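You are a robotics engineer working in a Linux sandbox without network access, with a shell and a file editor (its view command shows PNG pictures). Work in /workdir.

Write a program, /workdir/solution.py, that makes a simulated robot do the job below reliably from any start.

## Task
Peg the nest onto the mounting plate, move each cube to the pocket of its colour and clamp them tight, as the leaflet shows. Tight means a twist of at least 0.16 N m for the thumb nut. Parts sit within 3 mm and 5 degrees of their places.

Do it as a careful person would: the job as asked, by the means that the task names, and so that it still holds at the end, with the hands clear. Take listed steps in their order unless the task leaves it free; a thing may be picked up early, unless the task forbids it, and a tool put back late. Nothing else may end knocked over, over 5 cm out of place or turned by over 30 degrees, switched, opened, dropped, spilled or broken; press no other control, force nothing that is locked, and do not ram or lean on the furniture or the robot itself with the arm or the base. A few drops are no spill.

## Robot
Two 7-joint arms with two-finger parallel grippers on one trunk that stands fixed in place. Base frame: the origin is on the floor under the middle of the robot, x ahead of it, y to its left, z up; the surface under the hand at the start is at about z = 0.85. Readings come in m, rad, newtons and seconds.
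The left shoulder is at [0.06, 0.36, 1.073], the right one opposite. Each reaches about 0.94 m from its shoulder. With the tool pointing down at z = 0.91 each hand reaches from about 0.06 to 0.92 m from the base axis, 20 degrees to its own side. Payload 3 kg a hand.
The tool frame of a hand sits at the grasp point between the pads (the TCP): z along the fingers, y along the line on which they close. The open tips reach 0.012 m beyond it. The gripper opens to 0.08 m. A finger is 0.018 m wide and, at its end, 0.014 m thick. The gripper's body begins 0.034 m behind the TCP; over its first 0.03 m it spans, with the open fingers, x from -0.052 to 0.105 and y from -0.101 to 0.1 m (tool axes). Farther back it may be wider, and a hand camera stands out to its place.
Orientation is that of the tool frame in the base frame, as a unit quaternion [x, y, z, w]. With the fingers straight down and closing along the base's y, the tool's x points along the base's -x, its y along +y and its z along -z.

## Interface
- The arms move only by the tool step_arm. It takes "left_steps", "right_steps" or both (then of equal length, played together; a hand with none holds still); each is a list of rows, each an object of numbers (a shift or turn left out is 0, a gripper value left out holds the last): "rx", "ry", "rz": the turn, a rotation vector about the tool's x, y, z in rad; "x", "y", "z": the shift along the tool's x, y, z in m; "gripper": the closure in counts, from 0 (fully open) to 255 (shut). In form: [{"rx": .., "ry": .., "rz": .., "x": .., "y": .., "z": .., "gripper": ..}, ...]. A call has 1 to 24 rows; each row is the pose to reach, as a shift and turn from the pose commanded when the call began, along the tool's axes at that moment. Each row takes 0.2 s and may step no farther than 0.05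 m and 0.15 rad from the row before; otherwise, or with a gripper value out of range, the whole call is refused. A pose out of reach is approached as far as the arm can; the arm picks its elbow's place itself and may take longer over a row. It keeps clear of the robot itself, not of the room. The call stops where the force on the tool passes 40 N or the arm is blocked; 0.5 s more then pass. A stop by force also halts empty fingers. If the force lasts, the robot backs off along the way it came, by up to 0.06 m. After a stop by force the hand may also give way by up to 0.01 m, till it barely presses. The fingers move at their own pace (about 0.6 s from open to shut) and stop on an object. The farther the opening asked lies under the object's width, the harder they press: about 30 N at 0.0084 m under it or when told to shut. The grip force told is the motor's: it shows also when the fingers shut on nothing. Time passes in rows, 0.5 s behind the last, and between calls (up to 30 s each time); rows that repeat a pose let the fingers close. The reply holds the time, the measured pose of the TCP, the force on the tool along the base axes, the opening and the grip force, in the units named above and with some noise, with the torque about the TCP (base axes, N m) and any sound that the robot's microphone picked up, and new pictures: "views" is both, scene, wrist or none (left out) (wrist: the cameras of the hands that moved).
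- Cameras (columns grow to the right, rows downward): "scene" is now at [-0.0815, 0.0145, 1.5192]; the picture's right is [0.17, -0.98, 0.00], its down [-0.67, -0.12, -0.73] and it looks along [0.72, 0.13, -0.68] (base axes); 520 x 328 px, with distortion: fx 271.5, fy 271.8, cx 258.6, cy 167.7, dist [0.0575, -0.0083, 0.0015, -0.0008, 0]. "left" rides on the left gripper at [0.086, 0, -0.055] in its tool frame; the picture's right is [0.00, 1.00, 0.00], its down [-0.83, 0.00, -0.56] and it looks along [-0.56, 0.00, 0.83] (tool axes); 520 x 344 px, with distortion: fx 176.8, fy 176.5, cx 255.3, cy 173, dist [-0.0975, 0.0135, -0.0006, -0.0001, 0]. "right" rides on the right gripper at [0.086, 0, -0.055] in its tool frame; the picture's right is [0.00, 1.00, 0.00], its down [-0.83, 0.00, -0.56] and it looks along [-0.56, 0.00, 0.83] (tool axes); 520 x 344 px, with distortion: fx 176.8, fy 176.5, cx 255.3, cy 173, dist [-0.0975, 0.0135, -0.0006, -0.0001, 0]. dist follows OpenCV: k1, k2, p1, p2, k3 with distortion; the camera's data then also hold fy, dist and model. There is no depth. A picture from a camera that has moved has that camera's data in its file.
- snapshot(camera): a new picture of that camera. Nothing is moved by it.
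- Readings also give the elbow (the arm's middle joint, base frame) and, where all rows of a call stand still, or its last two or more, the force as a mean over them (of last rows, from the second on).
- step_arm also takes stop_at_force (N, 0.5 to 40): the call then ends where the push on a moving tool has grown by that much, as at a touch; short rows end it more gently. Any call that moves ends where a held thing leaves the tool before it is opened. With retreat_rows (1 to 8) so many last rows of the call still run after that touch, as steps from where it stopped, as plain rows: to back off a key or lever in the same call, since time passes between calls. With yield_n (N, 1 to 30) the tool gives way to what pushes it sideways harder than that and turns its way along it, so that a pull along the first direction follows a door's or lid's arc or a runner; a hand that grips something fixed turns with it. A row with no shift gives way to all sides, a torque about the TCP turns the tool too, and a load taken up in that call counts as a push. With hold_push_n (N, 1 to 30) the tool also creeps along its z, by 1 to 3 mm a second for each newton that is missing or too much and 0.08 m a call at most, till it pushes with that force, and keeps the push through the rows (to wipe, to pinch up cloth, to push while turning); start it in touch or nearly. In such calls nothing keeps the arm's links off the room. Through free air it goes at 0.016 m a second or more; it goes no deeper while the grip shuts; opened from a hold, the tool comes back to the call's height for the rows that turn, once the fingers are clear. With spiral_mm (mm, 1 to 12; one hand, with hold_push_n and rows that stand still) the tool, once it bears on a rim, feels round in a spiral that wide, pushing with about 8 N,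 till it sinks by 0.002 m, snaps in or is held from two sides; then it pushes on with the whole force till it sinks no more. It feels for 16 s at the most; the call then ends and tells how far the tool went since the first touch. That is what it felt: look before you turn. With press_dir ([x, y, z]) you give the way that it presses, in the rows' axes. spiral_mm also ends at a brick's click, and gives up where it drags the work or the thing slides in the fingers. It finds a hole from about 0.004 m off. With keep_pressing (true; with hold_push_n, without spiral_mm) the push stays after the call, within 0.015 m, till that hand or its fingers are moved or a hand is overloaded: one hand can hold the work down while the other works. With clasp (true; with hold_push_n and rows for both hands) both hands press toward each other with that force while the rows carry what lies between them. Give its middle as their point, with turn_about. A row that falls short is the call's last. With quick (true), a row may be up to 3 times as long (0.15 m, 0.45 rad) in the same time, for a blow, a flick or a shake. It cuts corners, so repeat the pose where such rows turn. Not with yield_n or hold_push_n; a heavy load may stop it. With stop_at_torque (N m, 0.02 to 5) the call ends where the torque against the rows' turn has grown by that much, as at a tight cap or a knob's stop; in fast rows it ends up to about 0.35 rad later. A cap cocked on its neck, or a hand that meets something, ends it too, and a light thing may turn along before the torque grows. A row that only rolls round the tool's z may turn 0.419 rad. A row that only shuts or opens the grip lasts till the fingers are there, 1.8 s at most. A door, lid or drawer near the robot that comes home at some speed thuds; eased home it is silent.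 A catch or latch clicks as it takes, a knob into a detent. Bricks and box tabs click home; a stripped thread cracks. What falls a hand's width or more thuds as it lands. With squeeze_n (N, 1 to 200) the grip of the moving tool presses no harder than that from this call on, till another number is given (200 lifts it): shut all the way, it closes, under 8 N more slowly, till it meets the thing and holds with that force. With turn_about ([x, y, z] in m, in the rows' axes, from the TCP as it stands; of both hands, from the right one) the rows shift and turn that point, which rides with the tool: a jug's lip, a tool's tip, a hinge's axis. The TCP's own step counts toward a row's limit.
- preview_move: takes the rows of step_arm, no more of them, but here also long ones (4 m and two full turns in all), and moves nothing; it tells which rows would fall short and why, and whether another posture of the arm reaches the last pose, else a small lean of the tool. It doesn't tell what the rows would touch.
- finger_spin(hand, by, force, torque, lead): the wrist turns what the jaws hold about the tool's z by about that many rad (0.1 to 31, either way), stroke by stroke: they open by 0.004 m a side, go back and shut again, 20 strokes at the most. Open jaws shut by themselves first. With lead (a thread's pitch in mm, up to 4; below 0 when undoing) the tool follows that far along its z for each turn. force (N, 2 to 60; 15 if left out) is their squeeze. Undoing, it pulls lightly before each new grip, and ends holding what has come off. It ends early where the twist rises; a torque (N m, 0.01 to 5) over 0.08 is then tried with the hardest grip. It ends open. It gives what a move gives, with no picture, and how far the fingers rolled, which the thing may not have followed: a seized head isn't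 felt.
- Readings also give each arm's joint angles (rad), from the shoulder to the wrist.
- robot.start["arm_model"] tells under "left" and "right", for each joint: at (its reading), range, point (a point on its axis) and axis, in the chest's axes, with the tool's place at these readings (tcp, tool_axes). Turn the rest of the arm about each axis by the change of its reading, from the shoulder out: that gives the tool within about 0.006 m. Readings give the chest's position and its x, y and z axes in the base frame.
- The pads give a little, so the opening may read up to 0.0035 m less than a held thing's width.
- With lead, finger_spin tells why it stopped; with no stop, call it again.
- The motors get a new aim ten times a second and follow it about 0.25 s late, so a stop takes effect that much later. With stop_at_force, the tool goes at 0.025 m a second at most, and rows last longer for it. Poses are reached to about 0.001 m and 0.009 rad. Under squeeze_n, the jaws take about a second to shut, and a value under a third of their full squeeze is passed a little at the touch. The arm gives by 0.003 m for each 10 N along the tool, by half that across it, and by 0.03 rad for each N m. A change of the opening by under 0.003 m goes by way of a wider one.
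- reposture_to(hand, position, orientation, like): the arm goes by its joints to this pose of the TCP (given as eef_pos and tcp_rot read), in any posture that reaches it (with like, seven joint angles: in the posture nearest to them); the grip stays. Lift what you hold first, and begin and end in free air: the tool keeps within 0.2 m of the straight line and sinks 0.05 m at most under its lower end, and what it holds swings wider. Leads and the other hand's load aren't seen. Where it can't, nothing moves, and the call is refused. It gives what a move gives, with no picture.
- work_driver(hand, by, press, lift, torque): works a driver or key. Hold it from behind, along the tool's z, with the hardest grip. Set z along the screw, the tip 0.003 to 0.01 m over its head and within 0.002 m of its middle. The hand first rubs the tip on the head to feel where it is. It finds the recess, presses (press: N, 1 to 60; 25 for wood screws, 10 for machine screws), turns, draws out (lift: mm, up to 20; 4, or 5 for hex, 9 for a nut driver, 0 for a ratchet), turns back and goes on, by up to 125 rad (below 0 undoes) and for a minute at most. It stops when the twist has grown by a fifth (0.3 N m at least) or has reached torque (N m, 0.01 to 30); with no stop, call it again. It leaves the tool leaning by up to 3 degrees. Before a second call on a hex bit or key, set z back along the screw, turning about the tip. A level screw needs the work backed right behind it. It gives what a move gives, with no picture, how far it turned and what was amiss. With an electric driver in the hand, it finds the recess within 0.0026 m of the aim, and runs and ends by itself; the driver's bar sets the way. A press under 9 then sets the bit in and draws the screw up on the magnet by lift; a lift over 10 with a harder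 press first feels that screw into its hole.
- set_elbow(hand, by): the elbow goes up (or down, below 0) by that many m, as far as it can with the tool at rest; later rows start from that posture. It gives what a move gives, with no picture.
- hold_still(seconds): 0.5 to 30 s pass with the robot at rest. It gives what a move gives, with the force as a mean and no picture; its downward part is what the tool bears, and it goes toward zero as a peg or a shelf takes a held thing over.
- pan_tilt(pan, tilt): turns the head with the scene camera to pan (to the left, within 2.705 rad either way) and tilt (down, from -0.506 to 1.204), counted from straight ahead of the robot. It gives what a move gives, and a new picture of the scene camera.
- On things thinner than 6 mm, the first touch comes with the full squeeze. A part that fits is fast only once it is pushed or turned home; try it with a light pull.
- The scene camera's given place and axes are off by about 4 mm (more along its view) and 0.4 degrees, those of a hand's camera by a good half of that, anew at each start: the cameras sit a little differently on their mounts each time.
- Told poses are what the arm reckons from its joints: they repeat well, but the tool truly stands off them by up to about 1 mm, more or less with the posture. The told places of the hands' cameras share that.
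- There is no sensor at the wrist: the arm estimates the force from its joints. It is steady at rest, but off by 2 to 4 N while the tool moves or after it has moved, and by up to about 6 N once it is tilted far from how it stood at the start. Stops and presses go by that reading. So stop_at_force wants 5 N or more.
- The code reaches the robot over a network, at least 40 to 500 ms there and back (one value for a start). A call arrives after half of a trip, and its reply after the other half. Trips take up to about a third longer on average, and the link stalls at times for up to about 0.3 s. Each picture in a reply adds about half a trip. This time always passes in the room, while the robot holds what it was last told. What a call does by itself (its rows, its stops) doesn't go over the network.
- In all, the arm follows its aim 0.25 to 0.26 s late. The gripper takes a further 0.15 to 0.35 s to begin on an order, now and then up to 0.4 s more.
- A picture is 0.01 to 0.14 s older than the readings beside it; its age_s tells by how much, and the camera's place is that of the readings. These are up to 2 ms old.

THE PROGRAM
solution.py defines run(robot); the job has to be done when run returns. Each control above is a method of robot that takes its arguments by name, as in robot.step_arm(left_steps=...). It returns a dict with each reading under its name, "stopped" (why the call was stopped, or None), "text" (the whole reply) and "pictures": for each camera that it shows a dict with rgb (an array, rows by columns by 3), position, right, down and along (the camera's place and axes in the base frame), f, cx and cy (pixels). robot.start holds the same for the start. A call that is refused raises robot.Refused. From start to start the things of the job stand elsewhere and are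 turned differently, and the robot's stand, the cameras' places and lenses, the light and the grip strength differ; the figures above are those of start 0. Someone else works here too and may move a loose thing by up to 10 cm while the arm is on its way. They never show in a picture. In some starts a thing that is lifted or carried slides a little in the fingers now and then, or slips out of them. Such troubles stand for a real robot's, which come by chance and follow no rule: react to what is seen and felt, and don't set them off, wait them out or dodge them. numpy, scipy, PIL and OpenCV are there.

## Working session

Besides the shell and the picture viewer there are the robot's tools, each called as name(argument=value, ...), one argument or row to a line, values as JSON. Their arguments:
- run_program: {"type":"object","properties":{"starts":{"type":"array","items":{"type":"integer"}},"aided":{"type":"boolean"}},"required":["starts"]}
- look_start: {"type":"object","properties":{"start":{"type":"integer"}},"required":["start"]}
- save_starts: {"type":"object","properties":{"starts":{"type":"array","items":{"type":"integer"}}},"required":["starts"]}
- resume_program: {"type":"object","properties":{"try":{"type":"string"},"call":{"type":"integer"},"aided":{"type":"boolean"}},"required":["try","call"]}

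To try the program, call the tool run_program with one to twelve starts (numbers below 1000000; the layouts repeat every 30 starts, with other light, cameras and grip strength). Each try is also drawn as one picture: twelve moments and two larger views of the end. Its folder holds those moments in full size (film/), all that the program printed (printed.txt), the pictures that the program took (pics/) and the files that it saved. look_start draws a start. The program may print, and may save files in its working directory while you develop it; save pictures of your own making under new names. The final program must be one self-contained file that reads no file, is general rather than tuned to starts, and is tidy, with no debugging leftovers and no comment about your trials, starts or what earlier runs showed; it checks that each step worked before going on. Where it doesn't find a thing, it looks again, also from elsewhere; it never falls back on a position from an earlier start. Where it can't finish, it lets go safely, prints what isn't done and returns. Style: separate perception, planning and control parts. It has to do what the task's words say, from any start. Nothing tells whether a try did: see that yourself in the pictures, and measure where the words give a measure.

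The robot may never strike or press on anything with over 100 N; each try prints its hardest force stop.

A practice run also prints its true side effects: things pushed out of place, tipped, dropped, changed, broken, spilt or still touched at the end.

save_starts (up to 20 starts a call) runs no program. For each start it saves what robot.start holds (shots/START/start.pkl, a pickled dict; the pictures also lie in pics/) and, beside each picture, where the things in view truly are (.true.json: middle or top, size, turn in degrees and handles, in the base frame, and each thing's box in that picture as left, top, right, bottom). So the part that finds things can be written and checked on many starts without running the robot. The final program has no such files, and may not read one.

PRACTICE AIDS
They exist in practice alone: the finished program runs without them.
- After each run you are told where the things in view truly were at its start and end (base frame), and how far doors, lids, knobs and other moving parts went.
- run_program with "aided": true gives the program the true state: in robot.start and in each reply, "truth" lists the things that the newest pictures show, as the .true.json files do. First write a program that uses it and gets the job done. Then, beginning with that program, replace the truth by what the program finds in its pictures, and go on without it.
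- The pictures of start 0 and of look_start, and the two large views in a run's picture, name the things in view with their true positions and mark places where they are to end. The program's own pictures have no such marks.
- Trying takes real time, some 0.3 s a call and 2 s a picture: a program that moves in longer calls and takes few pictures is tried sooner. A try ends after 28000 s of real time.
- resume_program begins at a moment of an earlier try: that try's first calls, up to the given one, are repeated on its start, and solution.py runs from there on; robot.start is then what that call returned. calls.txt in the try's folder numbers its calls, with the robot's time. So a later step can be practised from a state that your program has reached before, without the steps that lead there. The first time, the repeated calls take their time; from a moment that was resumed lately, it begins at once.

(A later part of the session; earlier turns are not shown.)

```bash
cd /workdir; cat dev/parts/50_find.py dev/parts/60_plan.py
```

```text
# --------------------------------------------------------------------------
# Perception: searching the table
# --------------------------------------------------------------------------

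class TopView:
    """A view as seen from straight above on one level, turned so that its x lies along a yaw."""

    def __init__(self, layers, origin, step, yaw):
        rows, columns = layers["seen"].shape
        cos, sin = abs(math.cos(yaw)), abs(math.sin(yaw))
        self.size = (int(columns * cos + rows * sin) + 1, int(columns * sin + rows * cos) + 1)
        spin = turn(UP * yaw)[:2, :2]
        self.warp = np.column_stack([spin, np.array([columns, rows]) / 2 - spin @ self.size / 2])
        self.layers, self.origin, self.step, self.turned = layers, origin, step, {}

    def __getitem__(self, name):
        if name not in self.turned:
            if name in ("edge x", "edge y"):
                slope = cv2.Sobel(self["rgb"], -1, int(name == "edge x"), int(name == "edge y")) / 4
                contrast = np.linalg.norm(slope, axis=2) / (self["rgb"].mean(2) + 0.25)
                self.turned[name] = contrast / (contrast + 0.12)
            else:
                if name not in self.layers:
                    self.layers[name] = likeness(name, self.layers["rgb"]) * self.layers["seen"]
                self.turned[name] = cv2.warpAffine(self.layers[name].astype(np.float32), self.warp, self.size,
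                                                   flags=cv2.INTER_LINEAR | cv2.WARP_INVERSE_MAP)
        return self.turned[name]

    def mean(self, name, width, length=None, at=(0, 0)):
        """For each cell, a layer's mean over a rectangle that lies `at` from that cell."""
        cells = [2 * int(round(s / self.step / 2 - 0.5 + 1e-6)) + 1 for s in (width, length or width)]
        x, y = (int(round(s / self.step)) for s in at)
        return np.roll(cv2.blur(self[name], tuple(max(c, 1) for c in cells)), (-y, -x), (0, 1))

    def place(self, row, column):
        return self.origin + self.warp @ (column, row, 1) * self.step


def plate_score(top):
    hole = top.mean("light", 0.04) - top.mean("light", 0.014)
    small = [top.mean("light", 0.018, at=at) - top.mean("light", 0.005, at=at) for _, at in PLATE_HOLES[1:]]
    lines = np.minimum(top.mean("edge x", 0.05, 0.12, (0.04, 0)), top.mean("edge x", 0.05, 0.12, (-0.04, 0)))
    return (np.minimum(hole, 0.8) + np.mean(np.clip(small, -0.1, 0.15), axis=0) * 5 - 2 * lines) * top.mean("seen", 0.1)


def nest_score(top):
    def patch(colour, i, j):
        at = (i * POCKET_OFFSET, j * POCKET_OFFSET)
        return 2 * top.mean(colour, 0.034, at=at) - 1.5 * top.mean(colour, 0.06, at=at)
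    return sum(patch(*pocket) for pocket in POCKETS) / 4


def clamp_score(top):
    arms = (top.mean("orange", 0.112, 0.014) + top.mean("orange", 0.014, 0.112)) / 2
    return arms - top.mean("orange", 0.12)


def nut_score(top):
    return top.mean("gold", 0.024) - top.mean("gold", 0.06)


def tray_score(top):
    return 2 * top.mean("tray", 0.17, 0.34) - top.mean("tray", 0.21, 0.38)


def cube_score(colour):
    def score(top):
        half = CUBE_SIZE / 2
        sides = [top.mean("edge x", 0.005, 0.04, (s * half, 0)) for s in (-1, 1)]
        sides += [top.mean("edge y", 0.04, 0.005, (0, s * half)) for s in (-1, 1)]
        rough = top.mean("edge x", 0.036) + top.mean("edge y", 0.036)
        outline = np.mean(np.sqrt(np.maximum(sides, 0)), axis=0) ** 2
        return (outline - rough * 0.7 + 0.2) * top.mean(colour, 0.044) ** 2 * top.mean("seen", 0.06) ** 2
    return score


@dataclass(frozen=True)
class Search:
    """How a part is looked for and when it counts as found."""
    score: object       # rates each cell of a TopView as the part's place
    rest: float         # the height of the part's origin when it lies on the table
    level: float        # the height over its origin at which the score looks
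    yaws: np.ndarray
    freedom: tuple
    least_score: float
    least_quality: float


SEARCHES = {
    PLATE: Search(plate_score, TABLE_Z + PLATE_HEIGHT, 0, np.radians(np.arange(-12, 13, 3)),
                  (0.02, 0.02, 0.004, 0.01, 0.01, 0.5), 0.3, 0.65),
    NEST: Search(nest_score, TABLE_Z + 0.011, FLOOR_Z, np.radians(np.arange(0, 360, 10)), ANY_POSE, 0.3, 0.45),
    CLAMP: Search(clamp_score, TABLE_Z + 0.002, ARM_HEIGHT, np.radians(np.arange(0, 90, 6)),
                  (0.02, 0.02, 0.004, 0.03, 0.03, 0.5), 0.3, 0.45),
    NUT: Search(nut_score, TABLE_Z, 0.012, np.zeros(1), (0.02, 0.02, 0.003, 0.2, 0.2, 0.01), 0.25, 0.3),
    TRAY: Search(tray_score, TABLE_Z, 0.008, np.radians(np.arange(0, 180, 10)), ON_TABLE, 0.3, 0.15),
    **{part: Search(cube_score(colour), TABLE_Z, CUBE_SIZE, np.radians(np.arange(0, 90, 6)),
                    (0.02, 0.02, 0.002, 0.004, 0.004, 0.5), 0.2, 0.55) for colour, part in CUBES.items()},
}


def around(pose, radius):
    return tuple((middle - radius, middle + radius) for middle in pose[:2, 3])


def candidates(part, view, area, lift, count, screens):
    """The likeliest poses of a part in one view, if it lies flat, `lift` over the table."""
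    search, step = SEARCHES[part], 0.002
    points = plane_grid(area, step, search.rest + search.level + lift)
    coarse = points[::3, ::3]
    seen = view.sees(coarse.reshape(-1, 3)).reshape(coarse.shape[:2])
    seen &= np.linalg.norm(coarse - view.eye, axis=2) < 2.8 * (view.eye[2] - TABLE_Z)
    seen &= cast(view.eye, coarse.reshape(-1, 3) - view.eye, screens)[0].reshape(seen.shape) > 1
    if not seen.any():
        return []
    rows, columns = (slice(3 * i.min(), 3 * i.max() + 3) for i in np.nonzero(seen))
    points = points[rows, columns]
    seen = np.kron(seen, np.ones((3, 3)))[rows, columns][:points.shape[0], :points.shape[1]]
    rgb = view.sample(view.project(points))
    layers = {"rgb": rgb, "light": np.log(rgb[..., 1]), "seen": seen}
    found = []
    for yaw in search.yaws:
        top = TopView(layers, points[0, 0, :2], step, yaw)
        score = search.score(top).astype(np.float32) * (top["seen"] > 0.5)
        peaks = (score >= cv2.dilate(score, np.ones((15, 15)))) & (score > search.least_score)
        found += [(score[r, c], upright(*top.place(r, c), search.rest + lift, yaw))
                  for r, c in zip(*np.nonzero(peaks))]
    best = []
    for _, pose in sorted(found, key=lambda item: -item[0]):
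        if len(best) < count and all(flat_distance(pose, other) > 0.012 for other in best):
            best.append(pose)
    return best


def find(part, views, area=WORK_AREA, lift=0.0, others=(), count=4):
    """The places in an area where the views show the part, view by view and the likeliest first."""
    search = SEARCHES[part]
    for view in views:
        for guess in candidates(part, view, area, lift, count, others):
            reach = np.clip(0.006 * view.focal[0] / np.linalg.norm(guess[:3, 3] - view.eye), 3, 8)
            match = fit(part, guess, [view], search.freedom, reach, others=others)
            if match.quality >= search.least_quality:
                yield match


# --------------------------------------------------------------------------
# Planning
# --------------------------------------------------------------------------

TOOL_DOWN = frame(rotation=np.diag([-1.0, 1.0, -1.0]))
VIEW_CENTRE = 0.072             # how far beyond the TCP a hand camera's axis meets the tool's
HAND_CAMERA = np.array([0.086, 0.0, -0.055])
WRIST_BACK, WRIST_ASIDE, WRIST_REACH, ROLL_RANGE = 0.207, 0.088, 0.714, math.radians(153)
TRAVEL_ROOM, GRASP_ROOM = 0.018, 0.0015
# To reach far the tool leans (rad) and takes a part off its middle (as a share of Grip.inset).
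STRETCHES = sorted(itertools.product((0.25, 0.4, 0.52, 0.64, 0.75, 0.87, 1.0), (0.0, 0.5, 1.0)),
                   key=lambda stretch: stretch[0] + 0.6 * stretch[1] ** 2)


def backed_off(tool, distance):
    return tool @ frame((0, 0, -distance))


def clearance(solids, obstacles):
    """The least gap between two sets of solids along their separating axes; below 0 they overlap."""
    if not obstacles:
        return np.inf
    a, b = (np.array([s.pose for s in group]) for group in (solids, obstacles))
    half_a, half_b = (np.array([s.half for s in group]) for group in (solids, obstacles))
    axes_a, axes_b = np.broadcast_arrays(a[:, None, :3, :3].swapaxes(2, 3), b[None, :, :3, :3].swapaxes(2, 3))
    crossed = np.cross(axes_a[:, :, :, None], axes_b[:, :, None]).reshape(len(a), len(b), 9, 3)
    axes = unit(np.concatenate([axes_a, axes_b, crossed], axis=2))
    apart = np.abs(axes @ (b[None, :, :3, 3] - a[:, None, :3, 3])[..., None])
    for own, half, group, shape in ((axes_a, half_a, solids, (-1, 1, 1, 1)), (axes_b, half_b, obstacles, (-1, 1, 1))):
        spans = np.abs(axes @ own.swapaxes(2, 3)) * half.reshape(shape[:-1] + (3,))
        flat = np.where(np.reshape([s.round for s in group], shape),
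                        np.hypot(spans[..., :1], spans[..., 1:2]), spans[..., :1] + spans[..., 1:2])
        apart -= flat + spans[..., 2:]
    return float(np.where(np.linalg.norm(axes, axis=3) > 0.5, apart[..., 0], -1).max(2).min())


@dataclass(frozen=True)
class Arm:
    """What an arm reaches and the room that it takes."""
    side: str
    sign: int

    @property
    def shoulder(self):
        return np.array([0.06, 0.36 * self.sign, 1.073])

    def post(self, x, aside, z):
        """The tool pointing down on this arm's own side."""
        return upright(x, aside * self.sign, z) @ TOOL_DOWN

    def _wrist(self, tool):
        """The way from the shoulder to the wrist, and from there out to the tool's axis."""
        axis = tool[:3, 2]
        offset = tool[:3, 3] - WRIST_BACK * axis - self.shoulder
        outward = unit(offset - axis * (offset @ axis))
        return offset - WRIST_ASIDE * outward, outward

    def slack(self, tool):
        return WRIST_REACH - np.linalg.norm(self._wrist(tool)[0])

    def azimuth(self, pose):
        x, y, _ = pose[:3, 3] - self.shoulder
        return math.atan2(y, x)

    def roll(self, tool):
        """The last joint's angle from the middle of its range."""
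        outward = self._wrist(tool)[1]
        return wrap(math.atan2(-outward @ tool[:3, 1], -outward @ tool[:3, 0]) + self.sign * QUARTER / 2)

    def reaches(self, *tools):
        return all(self.slack(tool) > 0 and abs(self.roll(tool)) < ROLL_RANGE for tool in tools)

    def solids(self, tool, gap):
        """The fingers, the hand and the forearm."""
        offset = self._wrist(tool)[0]
        slope = math.asin(offset[2] / np.linalg.norm(offset))
        wrist = upright(*(self.shoulder + offset), math.atan2(offset[1], offset[0])) @ frame(rotation=turn((0, -slope, 0)))
        return placed(finger_solids(gap) + HAND_BODY, tool) + [box((-0.25, 0.05), 0.18, 0.115).moved(wrist)]

    def path(self, start, goal, step=0.04):
        """Poses along a straight line, turning the way round that the last joint allows."""
        swing = self.roll(goal) + self.azimuth(goal) - self.roll(start) - self.azimuth(start)
        lean = turn_vector(turn(-UP * swing) @ goal[:3, :3] @ start[:3, :3].T)
        shift = goal[:3, 3] - start[:3, 3]
        count = math.ceil(max(np.linalg.norm(shift) / step, (abs(swing) + np.linalg.norm(lean)) / 0.14, 1))
        return [frame(start[:3, 3] + shift * t, turn(UP * swing * t) @ turn(lean * t) @ start[:3, :3])
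                for t in np.arange(1, count + 1) / count]


ARMS = (Arm("left", 1), Arm("right", -1))


def route(arm, start, goal, gap, load, obstacles):
    """Poses up, across and down, no higher than the hand and its load (in the tool's frame) need."""
    for height in np.arange(min(start[2, 3], goal[2, 3]), 1.3, 0.012):
        a, b = (raised(end, max(height - end[2, 3], 0)) for end in (start, goal))
        across = arm.path(a, b, 0.03)
        if all(clearance(arm.solids(tool, gap) + placed(load, tool), obstacles) > TRAVEL_ROOM
               for tool in [a, b] + across):
            up, down = (arm.path(*ends, 0.025) if ends[0][2, 3] != ends[1][2, 3] else [] for ends in ((start, a), (b, goal)))
            return up + across + down
    return None


def viewpoint(arm, target, yaw, distance, obstacles, pitch=0.0):
    """A free pose from which the hand camera sees a point, leaning back as far as the reach needs."""
    sight = unit(np.array([0, 0, VIEW_CENTRE]) - HAND_CAMERA)
    spot = frame(target)
    heading = upright(yaw=arm.azimuth(spot))
    for lean, farther in itertools.product(np.arange(0, 1.0, 0.1), (0, 0.03, 0.06, 0.1)):
        tool = (spot @ heading @ frame(rotation=turn((0, -lean, 0)) @ turn(UP * yaw)) @ TOOL_DOWN
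                @ frame(rotation=turn((0, pitch, 0))) @ frame(-HAND_CAMERA - sight * (distance + farther)))
        if arm.reaches(tool) and clearance(arm.solids(tool, FULL_GAP), obstacles) > TRAVEL_ROOM:
            return tool
    return None


@dataclass(frozen=True)
class Grip:
    """How a part is taken: the TCP on its axis, the pads on faces that lie `width` apart."""
    width: float
    heights: tuple      # of the TCP over the part's origin, the best first
    yaws: np.ndarray
    openings: tuple     # the widest first
    inset: float = 0.0  # how far off the axis the pads still hold


GRIPS = {
    NEST: Grip(POST_WIDTH, (0.065,), QUARTER * (np.arange(4) + 0.5), (0.05, 0.03)),
    CLAMP: Grip(HUB_WIDTH, (0.021, 0.024), QUARTER * np.arange(4), (0.06, 0.044)),
    NUT: Grip(NUT_WIDTH, (0.016, 0.019), QUARTER * np.arange(16) / 4, (0.056, 0.044, 0.036)),
    **{part: Grip(CUBE_SIZE, (0.045,), QUARTER * np.arange(4), (FULL_GAP, 0.068, 0.058), 0.021) for part in CUBES.values()},
}


@dataclass(frozen=True)
class Grasp:
    arm: Arm
    hold: np.ndarray    # the tool in the part's frame
    opening: float
    cost: float


def grasps(arm, part, pose, obstacles, lean=0.0, inset=0.0):
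    """The ways in which an arm can take a part, with the tool leaning about the pads' axis."""
    grip, below = GRIPS[part], [TABLE] + placed(part.hull, pose)
    for yaw, side in itertools.product(grip.yaws, (-1, 1) if lean else (0,)):
        options = []
        for (rank, height), opening in itertools.product(enumerate(grip.heights), grip.openings):
            hold = upright(z=height, yaw=yaw) @ TOOL_DOWN
            hold = hold @ frame((-side * inset * grip.inset, 0, 0), turn((0, side * lean, 0)))
            tool = pose @ hold
            stations = [tool, backed_off(tool, 0.025), backed_off(tool, VIEW_CENTRE), raised(tool, 0.03)]
            if arm.reaches(*stations) and clearance(arm.solids(tool, opening), below) > GRASP_ROOM:
                room = min(clearance(arm.solids(station, opening), obstacles) for station in stations)
                if room > GRASP_ROOM:
                    cost = 0.01 / min(room, (opening - grip.width) / 2, 0.015) + 0.5 * rank + strain(arm, tool)
                    options.append(Grasp(arm, hold, opening, cost))
        if options:
            yield min(options, key=lambda grasp: grasp.cost)


def strain(arm, tool):
    """How unwelcome a pose is: the last joint far from its middle, the arm stretched or across the body."""
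    across = ramp(-arm.sign * arm.azimuth(tool), 0.5, 1.0)
    return float(0.15 * arm.roll(tool) ** 2 + ramp(arm.slack(tool), 0.05, 0) + across)


def alike(part, pose):
    """The poses in which a part is as good as in this one."""
    period = QUARTER / 4 if part is NUT else part.period
    return [pose @ upright(yaw=yaw) for yaw in np.arange(0, 2 * math.pi - 1e-6, period)]


def landings(arm, part, hold, goals, height, obstacles):
    """The goals at which an arm can set a held part down from a height, each with its cost."""
    gap = GRIPS[part].width + 0.006
    for goal in goals:
        tool = goal @ hold
        if arm.reaches(tool, raised(tool, height)):
            room = min(clearance(arm.solids(raised(tool, up), gap), obstacles) for up in (0, 0.02, height))
            if room > 0:
                yield strain(arm, tool) + 0.004 / (min(room, 0.01) + 0.004), goal


@dataclass(frozen=True)
class Transfer:
    grasp: Grasp
    goal: np.ndarray
    cost: float
    final: bool         # False where the part is only set down on a better spot


def plan_fitting(part, pose, seat, height, obstacles):
    """The best way to take a part straight to its seat, with the tool upright; None if there is none."""
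    options = [Transfer(grasp, goal, grasp.cost + cost, True)
               for arm in ARMS for grasp in grasps(arm, part, pose, obstacles)
               for cost, goal in landings(arm, part, grasp.hold, alike(part, seat), height, obstacles)]
    return min(options, key=lambda option: option.cost, default=None)


def plan_relay(part, pose, spots, obstacles):
    """The way with the least lean to take a part to the first possible one of some spots."""
    for lean, inset in [(0.0, 0.0)] + STRETCHES:
        options = [grasp for arm in ARMS for grasp in grasps(arm, part, pose, obstacles, lean, inset)]
        options.sort(key=lambda grasp: grasp.cost)
        for grasp, spot in itertools.product(options, spots):
            yaw = yaw_of(pose) + grasp.arm.azimuth(spot) - grasp.arm.azimuth(pose)
            goals = [spot @ upright(yaw=yaw + extra) for extra in (0, 0.4, -0.4)]
            for _, goal in landings(grasp.arm, part, grasp.hold, goals, 0.04, obstacles):
                if grasp.arm.slack(goal @ grasp.hold) > 0.02:
                    return Transfer(grasp, goal, grasp.cost + 5 * (1 + lean), False)
    return None


def free_spots(part, pose, plate, seat, obstacles):
    """Roomy places on the table from which an arm gets a part to its seat, the nearest first."""
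    x, y, _ = plate[:3, 3]
    grid = plane_grid(((x - 0.24, x + 0.16), (y - 0.42, y + 0.5)), 0.03, SEARCHES[part].rest)
    arms = [arm for arm in ARMS if arm.slack(raised(seat, 0.12) @ TOOL_DOWN) > 0.005]
    radius = max(np.linalg.norm(solid.half[:2]) for solid in part.hull)
    room = [cylinder(2 * radius + 0.07, (-0.01, 0.1), "other")]
    spots = [upright(*point) for point in grid.reshape(-1, 3)]
    spots = [spot for spot in spots if any(arm.slack(raised(spot, 0.1) @ TOOL_DOWN) > 0.05 for arm in arms)
             and flat_distance(spot, pose) > 0.05 and clearance(placed(room, spot), obstacles) > 0]
    return sorted(spots, key=lambda spot: flat_distance(spot, pose))
```

```bash
cd /workdir; cat dev/parts/70_control.py dev/parts/80_job.py
```

```text
# --------------------------------------------------------------------------
# Control
# --------------------------------------------------------------------------

MAX_ROWS, SETTLE_ROWS = 24, 3
SHUT = 255
TOUCH_N = 8.0


def closure(gap):
    return int(np.clip(round(SHUT * (1 - gap / FULL_GAP)), 0, SHUT))


def rows_to(start, poses):
    """Rows that take the tool from one pose through others."""
    steps = (inverse(start) @ pose for pose in poses)
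    return [dict(zip(("x", "y", "z", "rx", "ry", "rz"), map(float, (*step[:3, 3], *turn_vector(step[:3, :3])))))
            for step in steps]


class Hand:
    """One arm with its gripper and camera."""

    def __init__(self, robot, arm):
        self.robot, self.arm, self.side = robot, arm, arm.side
        self.reply = robot.start
        self.aim = self.pose            # the pose last commanded, from which rows count
        self.correction = np.zeros(6)   # of the camera's mount

    @property
    def pose(self):
        rotation = Rotation.from_quat(self.reply[self.side + "_tcp_rot"]).as_matrix()
        return frame(self.reply[self.side + "_eef_pos"], rotation)

    @property
    def gap(self):
        return self.reply[self.side + "_finger_gap"]

    @property
    def force(self):
        return np.array(self.reply[self.side + "_force"])

    def holds(self, width):
        return -0.004 < self.gap - width < 0.002

    def look(self):
        picture = self.robot.snapshot(camera=self.side)["pictures"][self.side]
        return View(picture, self.correction, placed(finger_solids(self.gap) + HAND_BODY[:1], self.pose))

    def follow(self, poses, settle=0, gripper=None, **options):
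        """Go through the poses; False if the call was stopped or the last pose was missed."""
        poses = list(poses) or [self.aim]
        poses += poses[-1:] * settle
        while poses:
            count = len(poses) if len(poses) <= MAX_ROWS else min(MAX_ROWS, len(poses) - settle - 1)
            rows = rows_to(self.aim, poses[:count])
            if gripper is not None:
                rows[0]["gripper"] = gripper
            self.reply = self.robot.step_arm(**{self.side + "_steps": rows}, **options)
            self.aim, poses = poses[count - 1], poses[count:]
            if self.reply["stopped"] or np.linalg.norm((self.aim - self.pose)[:3, 3]) > 0.006:
                self.aim = self.pose
                return False
        return True

    def glide(self, poses, gripper=None):
        """Go through free air and come to rest; there the measured pose tells what is commanded."""
        arrived = self.follow(poses, SETTLE_ROWS, gripper)
        error = inverse(self.aim) @ self.pose
        if np.linalg.norm(error[:3, 3]) > 0.0007 or np.linalg.norm(turn_vector(error[:3, :3])) > 0.004:
            self.aim = self.pose
        return arrived

    def glide_to(self, goal, step=0.02):
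        return self.glide(self.arm.path(self.aim, goal, step))

    def move(self, goal, step=0.025, **options):
        return self.follow(self.arm.path(self.aim, goal, step), **options)

    def feel(self, goal, step=0.005, **options):
        """Move slowly and stop at a touch."""
        return self.move(goal, step, stop_at_force=TOUCH_N, **options)

    def open(self, gap):
        self.follow([], settle=2, gripper=closure(gap))

    def shut(self):
        self.follow([], gripper=SHUT)

    def press(self, newtons, seconds=1.0, **options):
        """Push along the tool."""
        rows = [{"z": 0.0}] * round(seconds / 0.2)
        self.reply = self.robot.step_arm(**{self.side + "_steps": rows}, hold_push_n=newtons, **options)
        self.aim = self.pose

    def spin(self, angle, **options):
        self.reply = self.robot.finger_spin(hand=self.side, by=angle, **options)
        self.aim = self.pose


# --------------------------------------------------------------------------
# What is known about the table
# --------------------------------------------------------------------------

IN_HAND = (0.003, 0.0007, 0.003, 0.01, 0.08, 0.015)
ON_PLATE = (0.005, 0.005, 0.0003, 0.002, 0.002, 0.05)


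@dataclass(eq=False)
class Thing:
    part: Part
    pose: np.ndarray = None     # None while its place is not known
    seated: bool = False


class Scene:
    """The places of all things, kept up to date from views."""

    def __init__(self):
        self.plate, self.tray, self.nest, self.clamp, self.nut = map(Thing, (PLATE, TRAY, NEST, CLAMP, NUT))
        self.cubes = [Thing(CUBES[colour]) for colour, _, _ in POCKETS]
        self.things = [self.plate, self.tray, self.nest, self.clamp, self.nut] + self.cubes

    def _known(self, left_out):
        return [thing for thing in self.things if thing.pose is not None and thing not in left_out]

    def _backdrop(self):
        return [] if self.plate.pose is None else placed(BACKDROP, self.plate.pose)

    def obstacles(self, *left_out):
        return self._backdrop() + [s for t in self._known(left_out) for s in placed(t.part.hull, t.pose)]

    def screens(self, thing):
        """What may hide a thing from a camera."""
        tall = [t for t in self._known([thing, self.plate, self.tray, self.nest])]
        return self._backdrop() + [s for t in tall for s in placed(t.part.hull, t.pose)]

    def search(self, thing, views, area=WORK_AREA):
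        """Look for a thing in an area; places that other known things take do not count."""
        taken = [other.pose for other in self._known([thing]) if other.part is thing.part]
        for match in find(thing.part, views, area, others=self.screens(thing)):
            if all(flat_distance(match.pose, pose) > 0.03 for pose in taken):
                thing.pose = match.pose
                return True
        return False

    def confirm(self, thing, views):
        """Refine the pose of a thing that is about where it was."""
        search = SEARCHES[thing.part]
        match = fit(thing.part, thing.pose, views, search.freedom, 6.0, others=self.screens(thing))
        if match.quality >= search.least_quality:
            thing.pose = match.pose
        return match.quality >= search.least_quality


# --------------------------------------------------------------------------
# The job
# --------------------------------------------------------------------------

class Trouble(Exception):
    """A step failed in a way that calls for a fresh look and another try."""


@dataclass(frozen=True)
class Seat:
    """Where a part goes."""
    base: Thing
    place: np.ndarray   # in the base's frame
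    depth: float        # how far the part goes down between other parts


class Job:
    def __init__(self, robot):
        self.robot, self.scene = robot, Scene()
        self.hands = {arm: Hand(robot, arm) for arm in ARMS}
        self.plate_seen = {}        # the plate's pose as each arm reckons it

    # Moving about

    def travel(self, hand, goal, gap=None, load=(), skip=()):
        """Go to a pose over everything that is in the way, once the other hand has made room."""
        for other in self.hands.values():
            if other is not hand and flat_distance(other.pose, self.parking(other)) > 0.15:
                self.park(other)
        self.go(hand, goal, gap, load, skip)

    def go(self, hand, goal, gap=None, load=(), skip=()):
        widest = max(hand.gap, gap or 0)
        poses = route(hand.arm, hand.aim, goal, widest, load, self.scene.obstacles(*skip) + [TABLE])
        if poses is None:
            raise Trouble("no free way for the %s hand" % hand.side)
        if not hand.glide(poses, None if gap is None else closure(gap)):
            raise Trouble("the %s hand was stopped on its way" % hand.side)

    @staticmethod
    def parking(hand):
        return hand.arm.post(0.45, 0.48, 1.15)

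    def park(self, hand):
        self.go(hand, self.parking(hand))

    # Looking

    def survey(self):
        looks = []
        for hand in self.hands.values():
            self.park(hand)
            looks.append((hand, hand.look()))
        for hand, aside in zip(self.hands.values(), (0.15, 0.27)):
            self.travel(hand, hand.arm.post(0.62, aside, 1.15))
            looks.insert(0, (hand, hand.look()))
        self.scene.search(self.scene.plate, [view for _, view in looks])
        for hand in reversed(self.hands.values()):
            self.calibrate(hand)
        for hand, view in looks:
            view.pose = corrected(view.told, hand.correction)
        for thing in self.scene.things:
            if thing.pose is None:
                side = "right" if thing in self.scene.cubes else "left"
                self.scene.search(thing, [view for hand, view in sorted(looks, key=lambda look: look[0].side != side)])

    def calibrate(self, hand):
        plate, views, poses = self.scene.plate, [], []
        for yaw, pitch in ((-1.2, 0), (0, 0), (0, 0.3), (1.0, 0), (2.3, 0)):
            tool = viewpoint(hand.arm, plate.pose[:3, 3], -hand.arm.sign * yaw, 0.19, self.scene.obstacles(), pitch)
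            if tool is not None:
                self.travel(hand, tool)
                view = hand.look()
                match = next(find(PLATE, [view], around(plate.pose, 0.12), others=self.scene.screens(plate)), None)
                if match:
                    views.append(view)
                    poses.append(match.pose)
        hand.correction, plate.pose = calibrate(views, poses)
        self.plate_seen[hand.arm] = plate.pose

    # Handling

    def pick(self, thing, grasp):
        hand, grip = self.hands[grasp.arm], GRIPS[thing.part]
        planned = thing.pose
        self.travel(hand, backed_off(planned @ grasp.hold, VIEW_CENTRE), grasp.opening)
        view = hand.look()
        if not self.scene.confirm(thing, [view]):
            if not self.scene.search(thing, [view], around(planned, 0.16)):
                thing.pose = None
            raise Trouble("the %s is not where it was" % thing.part.name)
        tool = thing.pose @ grasp.hold
        if not (hand.move(backed_off(tool, 0.05), settle=1) and hand.feel(tool, settle=3)):
            hand.move(backed_off(tool, VIEW_CENTRE))
            raise Trouble("the fingers met something beside the %s" % thing.part.name)
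        hand.shut()
        if not hand.holds(grip.width):
            hand.open(grasp.opening)
            hand.move(backed_off(tool, VIEW_CENTRE))
            raise Trouble("the fingers missed the %s" % thing.part.name)
        return inverse(hand.pose) @ thing.pose

    def set_down(self, hand, thing, held, goal):
        load = placed(thing.part.hull, held)
        self.travel(hand, raised(goal, 0.022) @ inverse(held), load=load, skip=[thing])
        hand.feel(raised(goal, 0.004) @ inverse(held))
        hand.feel(raised(goal, -0.004) @ inverse(held), 0.001)
        thing.pose = goal
        hand.open(GRIPS[thing.part].openings[0])
        hand.glide_to(raised(hand.aim, 0.05))

    def insert(self, hand, thing, held, goal, seat):
        part = thing.part
        base = self.plate_seen[hand.arm] if seat.base is self.scene.plate else seat.base.pose
        place = inverse(seat.base.pose) @ goal
        load = placed(part.hull, held)
        self.travel(hand, raised(goal, seat.depth + 0.04) @ inverse(held), load=load, skip=[thing])
        view = hand.look()
        match = fit(part, hand.pose @ held, [view], IN_HAND, 6.0, axes=hand.pose[:3, :3])
        held = inverse(hand.pose) @ match.pose
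        if seat.base is self.scene.nest:
            guess = upright(*base[:2, 3], self.plate_seen[hand.arm][2, 3], yaw_of(base))
            others = [s for t in self.scene.things if t.seated and t is not seat.base for s in placed(t.part.solids, t.pose)]
            base = fit(NEST, guess, [view], ON_PLATE, 4.0, others=others + placed(part.solids, match.pose)).pose
        goal = base @ place
        tool = goal @ inverse(held)
        hand.move(raised(tool, seat.depth + 0.004), 0.012, settle=3)
        hand.feel(raised(tool, -0.003), 0.0015)
        if hand.pose[2, 3] - tool[2, 3] > 0.002 and part is not NUT:
            hand.press(10, spiral_mm=3)
        thing.pose = goal
        return tool

    def fetch(self, things, seat):
        scene = self.scene
        for _ in range(6):
            goal = seat.base.pose @ seat.place
            plans = []
            for thing in things:
                obstacles = scene.obstacles(thing)
                plan = plan_fitting(thing.part, thing.pose, goal, seat.depth + 0.04, obstacles) or plan_relay(
                    thing.part, thing.pose, free_spots(thing.part, thing.pose, scene.plate.pose, goal, obstacles), obstacles)
                if plan:
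                    plans.append((plan, thing))
            plan, thing = min(plans, key=lambda item: item[0].cost)
            hand = self.hands[plan.grasp.arm]
            try:
                held = self.pick(thing, plan.grasp)
            except Trouble as trouble:
                print(trouble)
                continue
            if plan.final:
                return hand, thing, self.insert(hand, thing, held, plan.goal, seat)
            self.set_down(hand, thing, held, plan.goal)

    def release(self, hand, thing):
        hand.open(GRIPS[thing.part].width + 0.006)
        hand.glide_to(raised(hand.aim, 0.06))
        thing.seated = True

    def run(self):
        scene = self.scene
        self.survey()
        hand, thing, tool = self.fetch([scene.nest], Seat(scene.plate, upright(), PEG_LENGTH))
        hand.press(20, 2)
        hand.move(raised(hand.aim, 0.002), 0.001, stop_at_force=6)
        hand.press(20, 2)
        self.release(hand, thing)
        for colour, i, j in POCKETS:
            seat = Seat(scene.nest, upright(i * POCKET_OFFSET, j * POCKET_OFFSET, FLOOR_Z), RIM_Z - FLOOR_Z)
            hand, thing, tool = self.fetch([c for c in scene.cubes if c.part is CUBES[colour] and not c.seated], seat)
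            self.release(hand, thing)
        top = FLOOR_Z + CUBE_SIZE
        hand, thing, tool = self.fetch([scene.clamp], Seat(scene.nest, upright(z=top, yaw=QUARTER / 2), STUD_Z - top))
        self.release(hand, thing)
        hand, thing, tool = self.fetch([scene.nut], Seat(scene.nest, upright(z=STUD_Z - 0.002), 0.002))
        hand.look()
        hand.spin(6.3, lead=THREAD_PITCH_MM)
        hand.look()


def run(robot):
    Job(robot).run()
```

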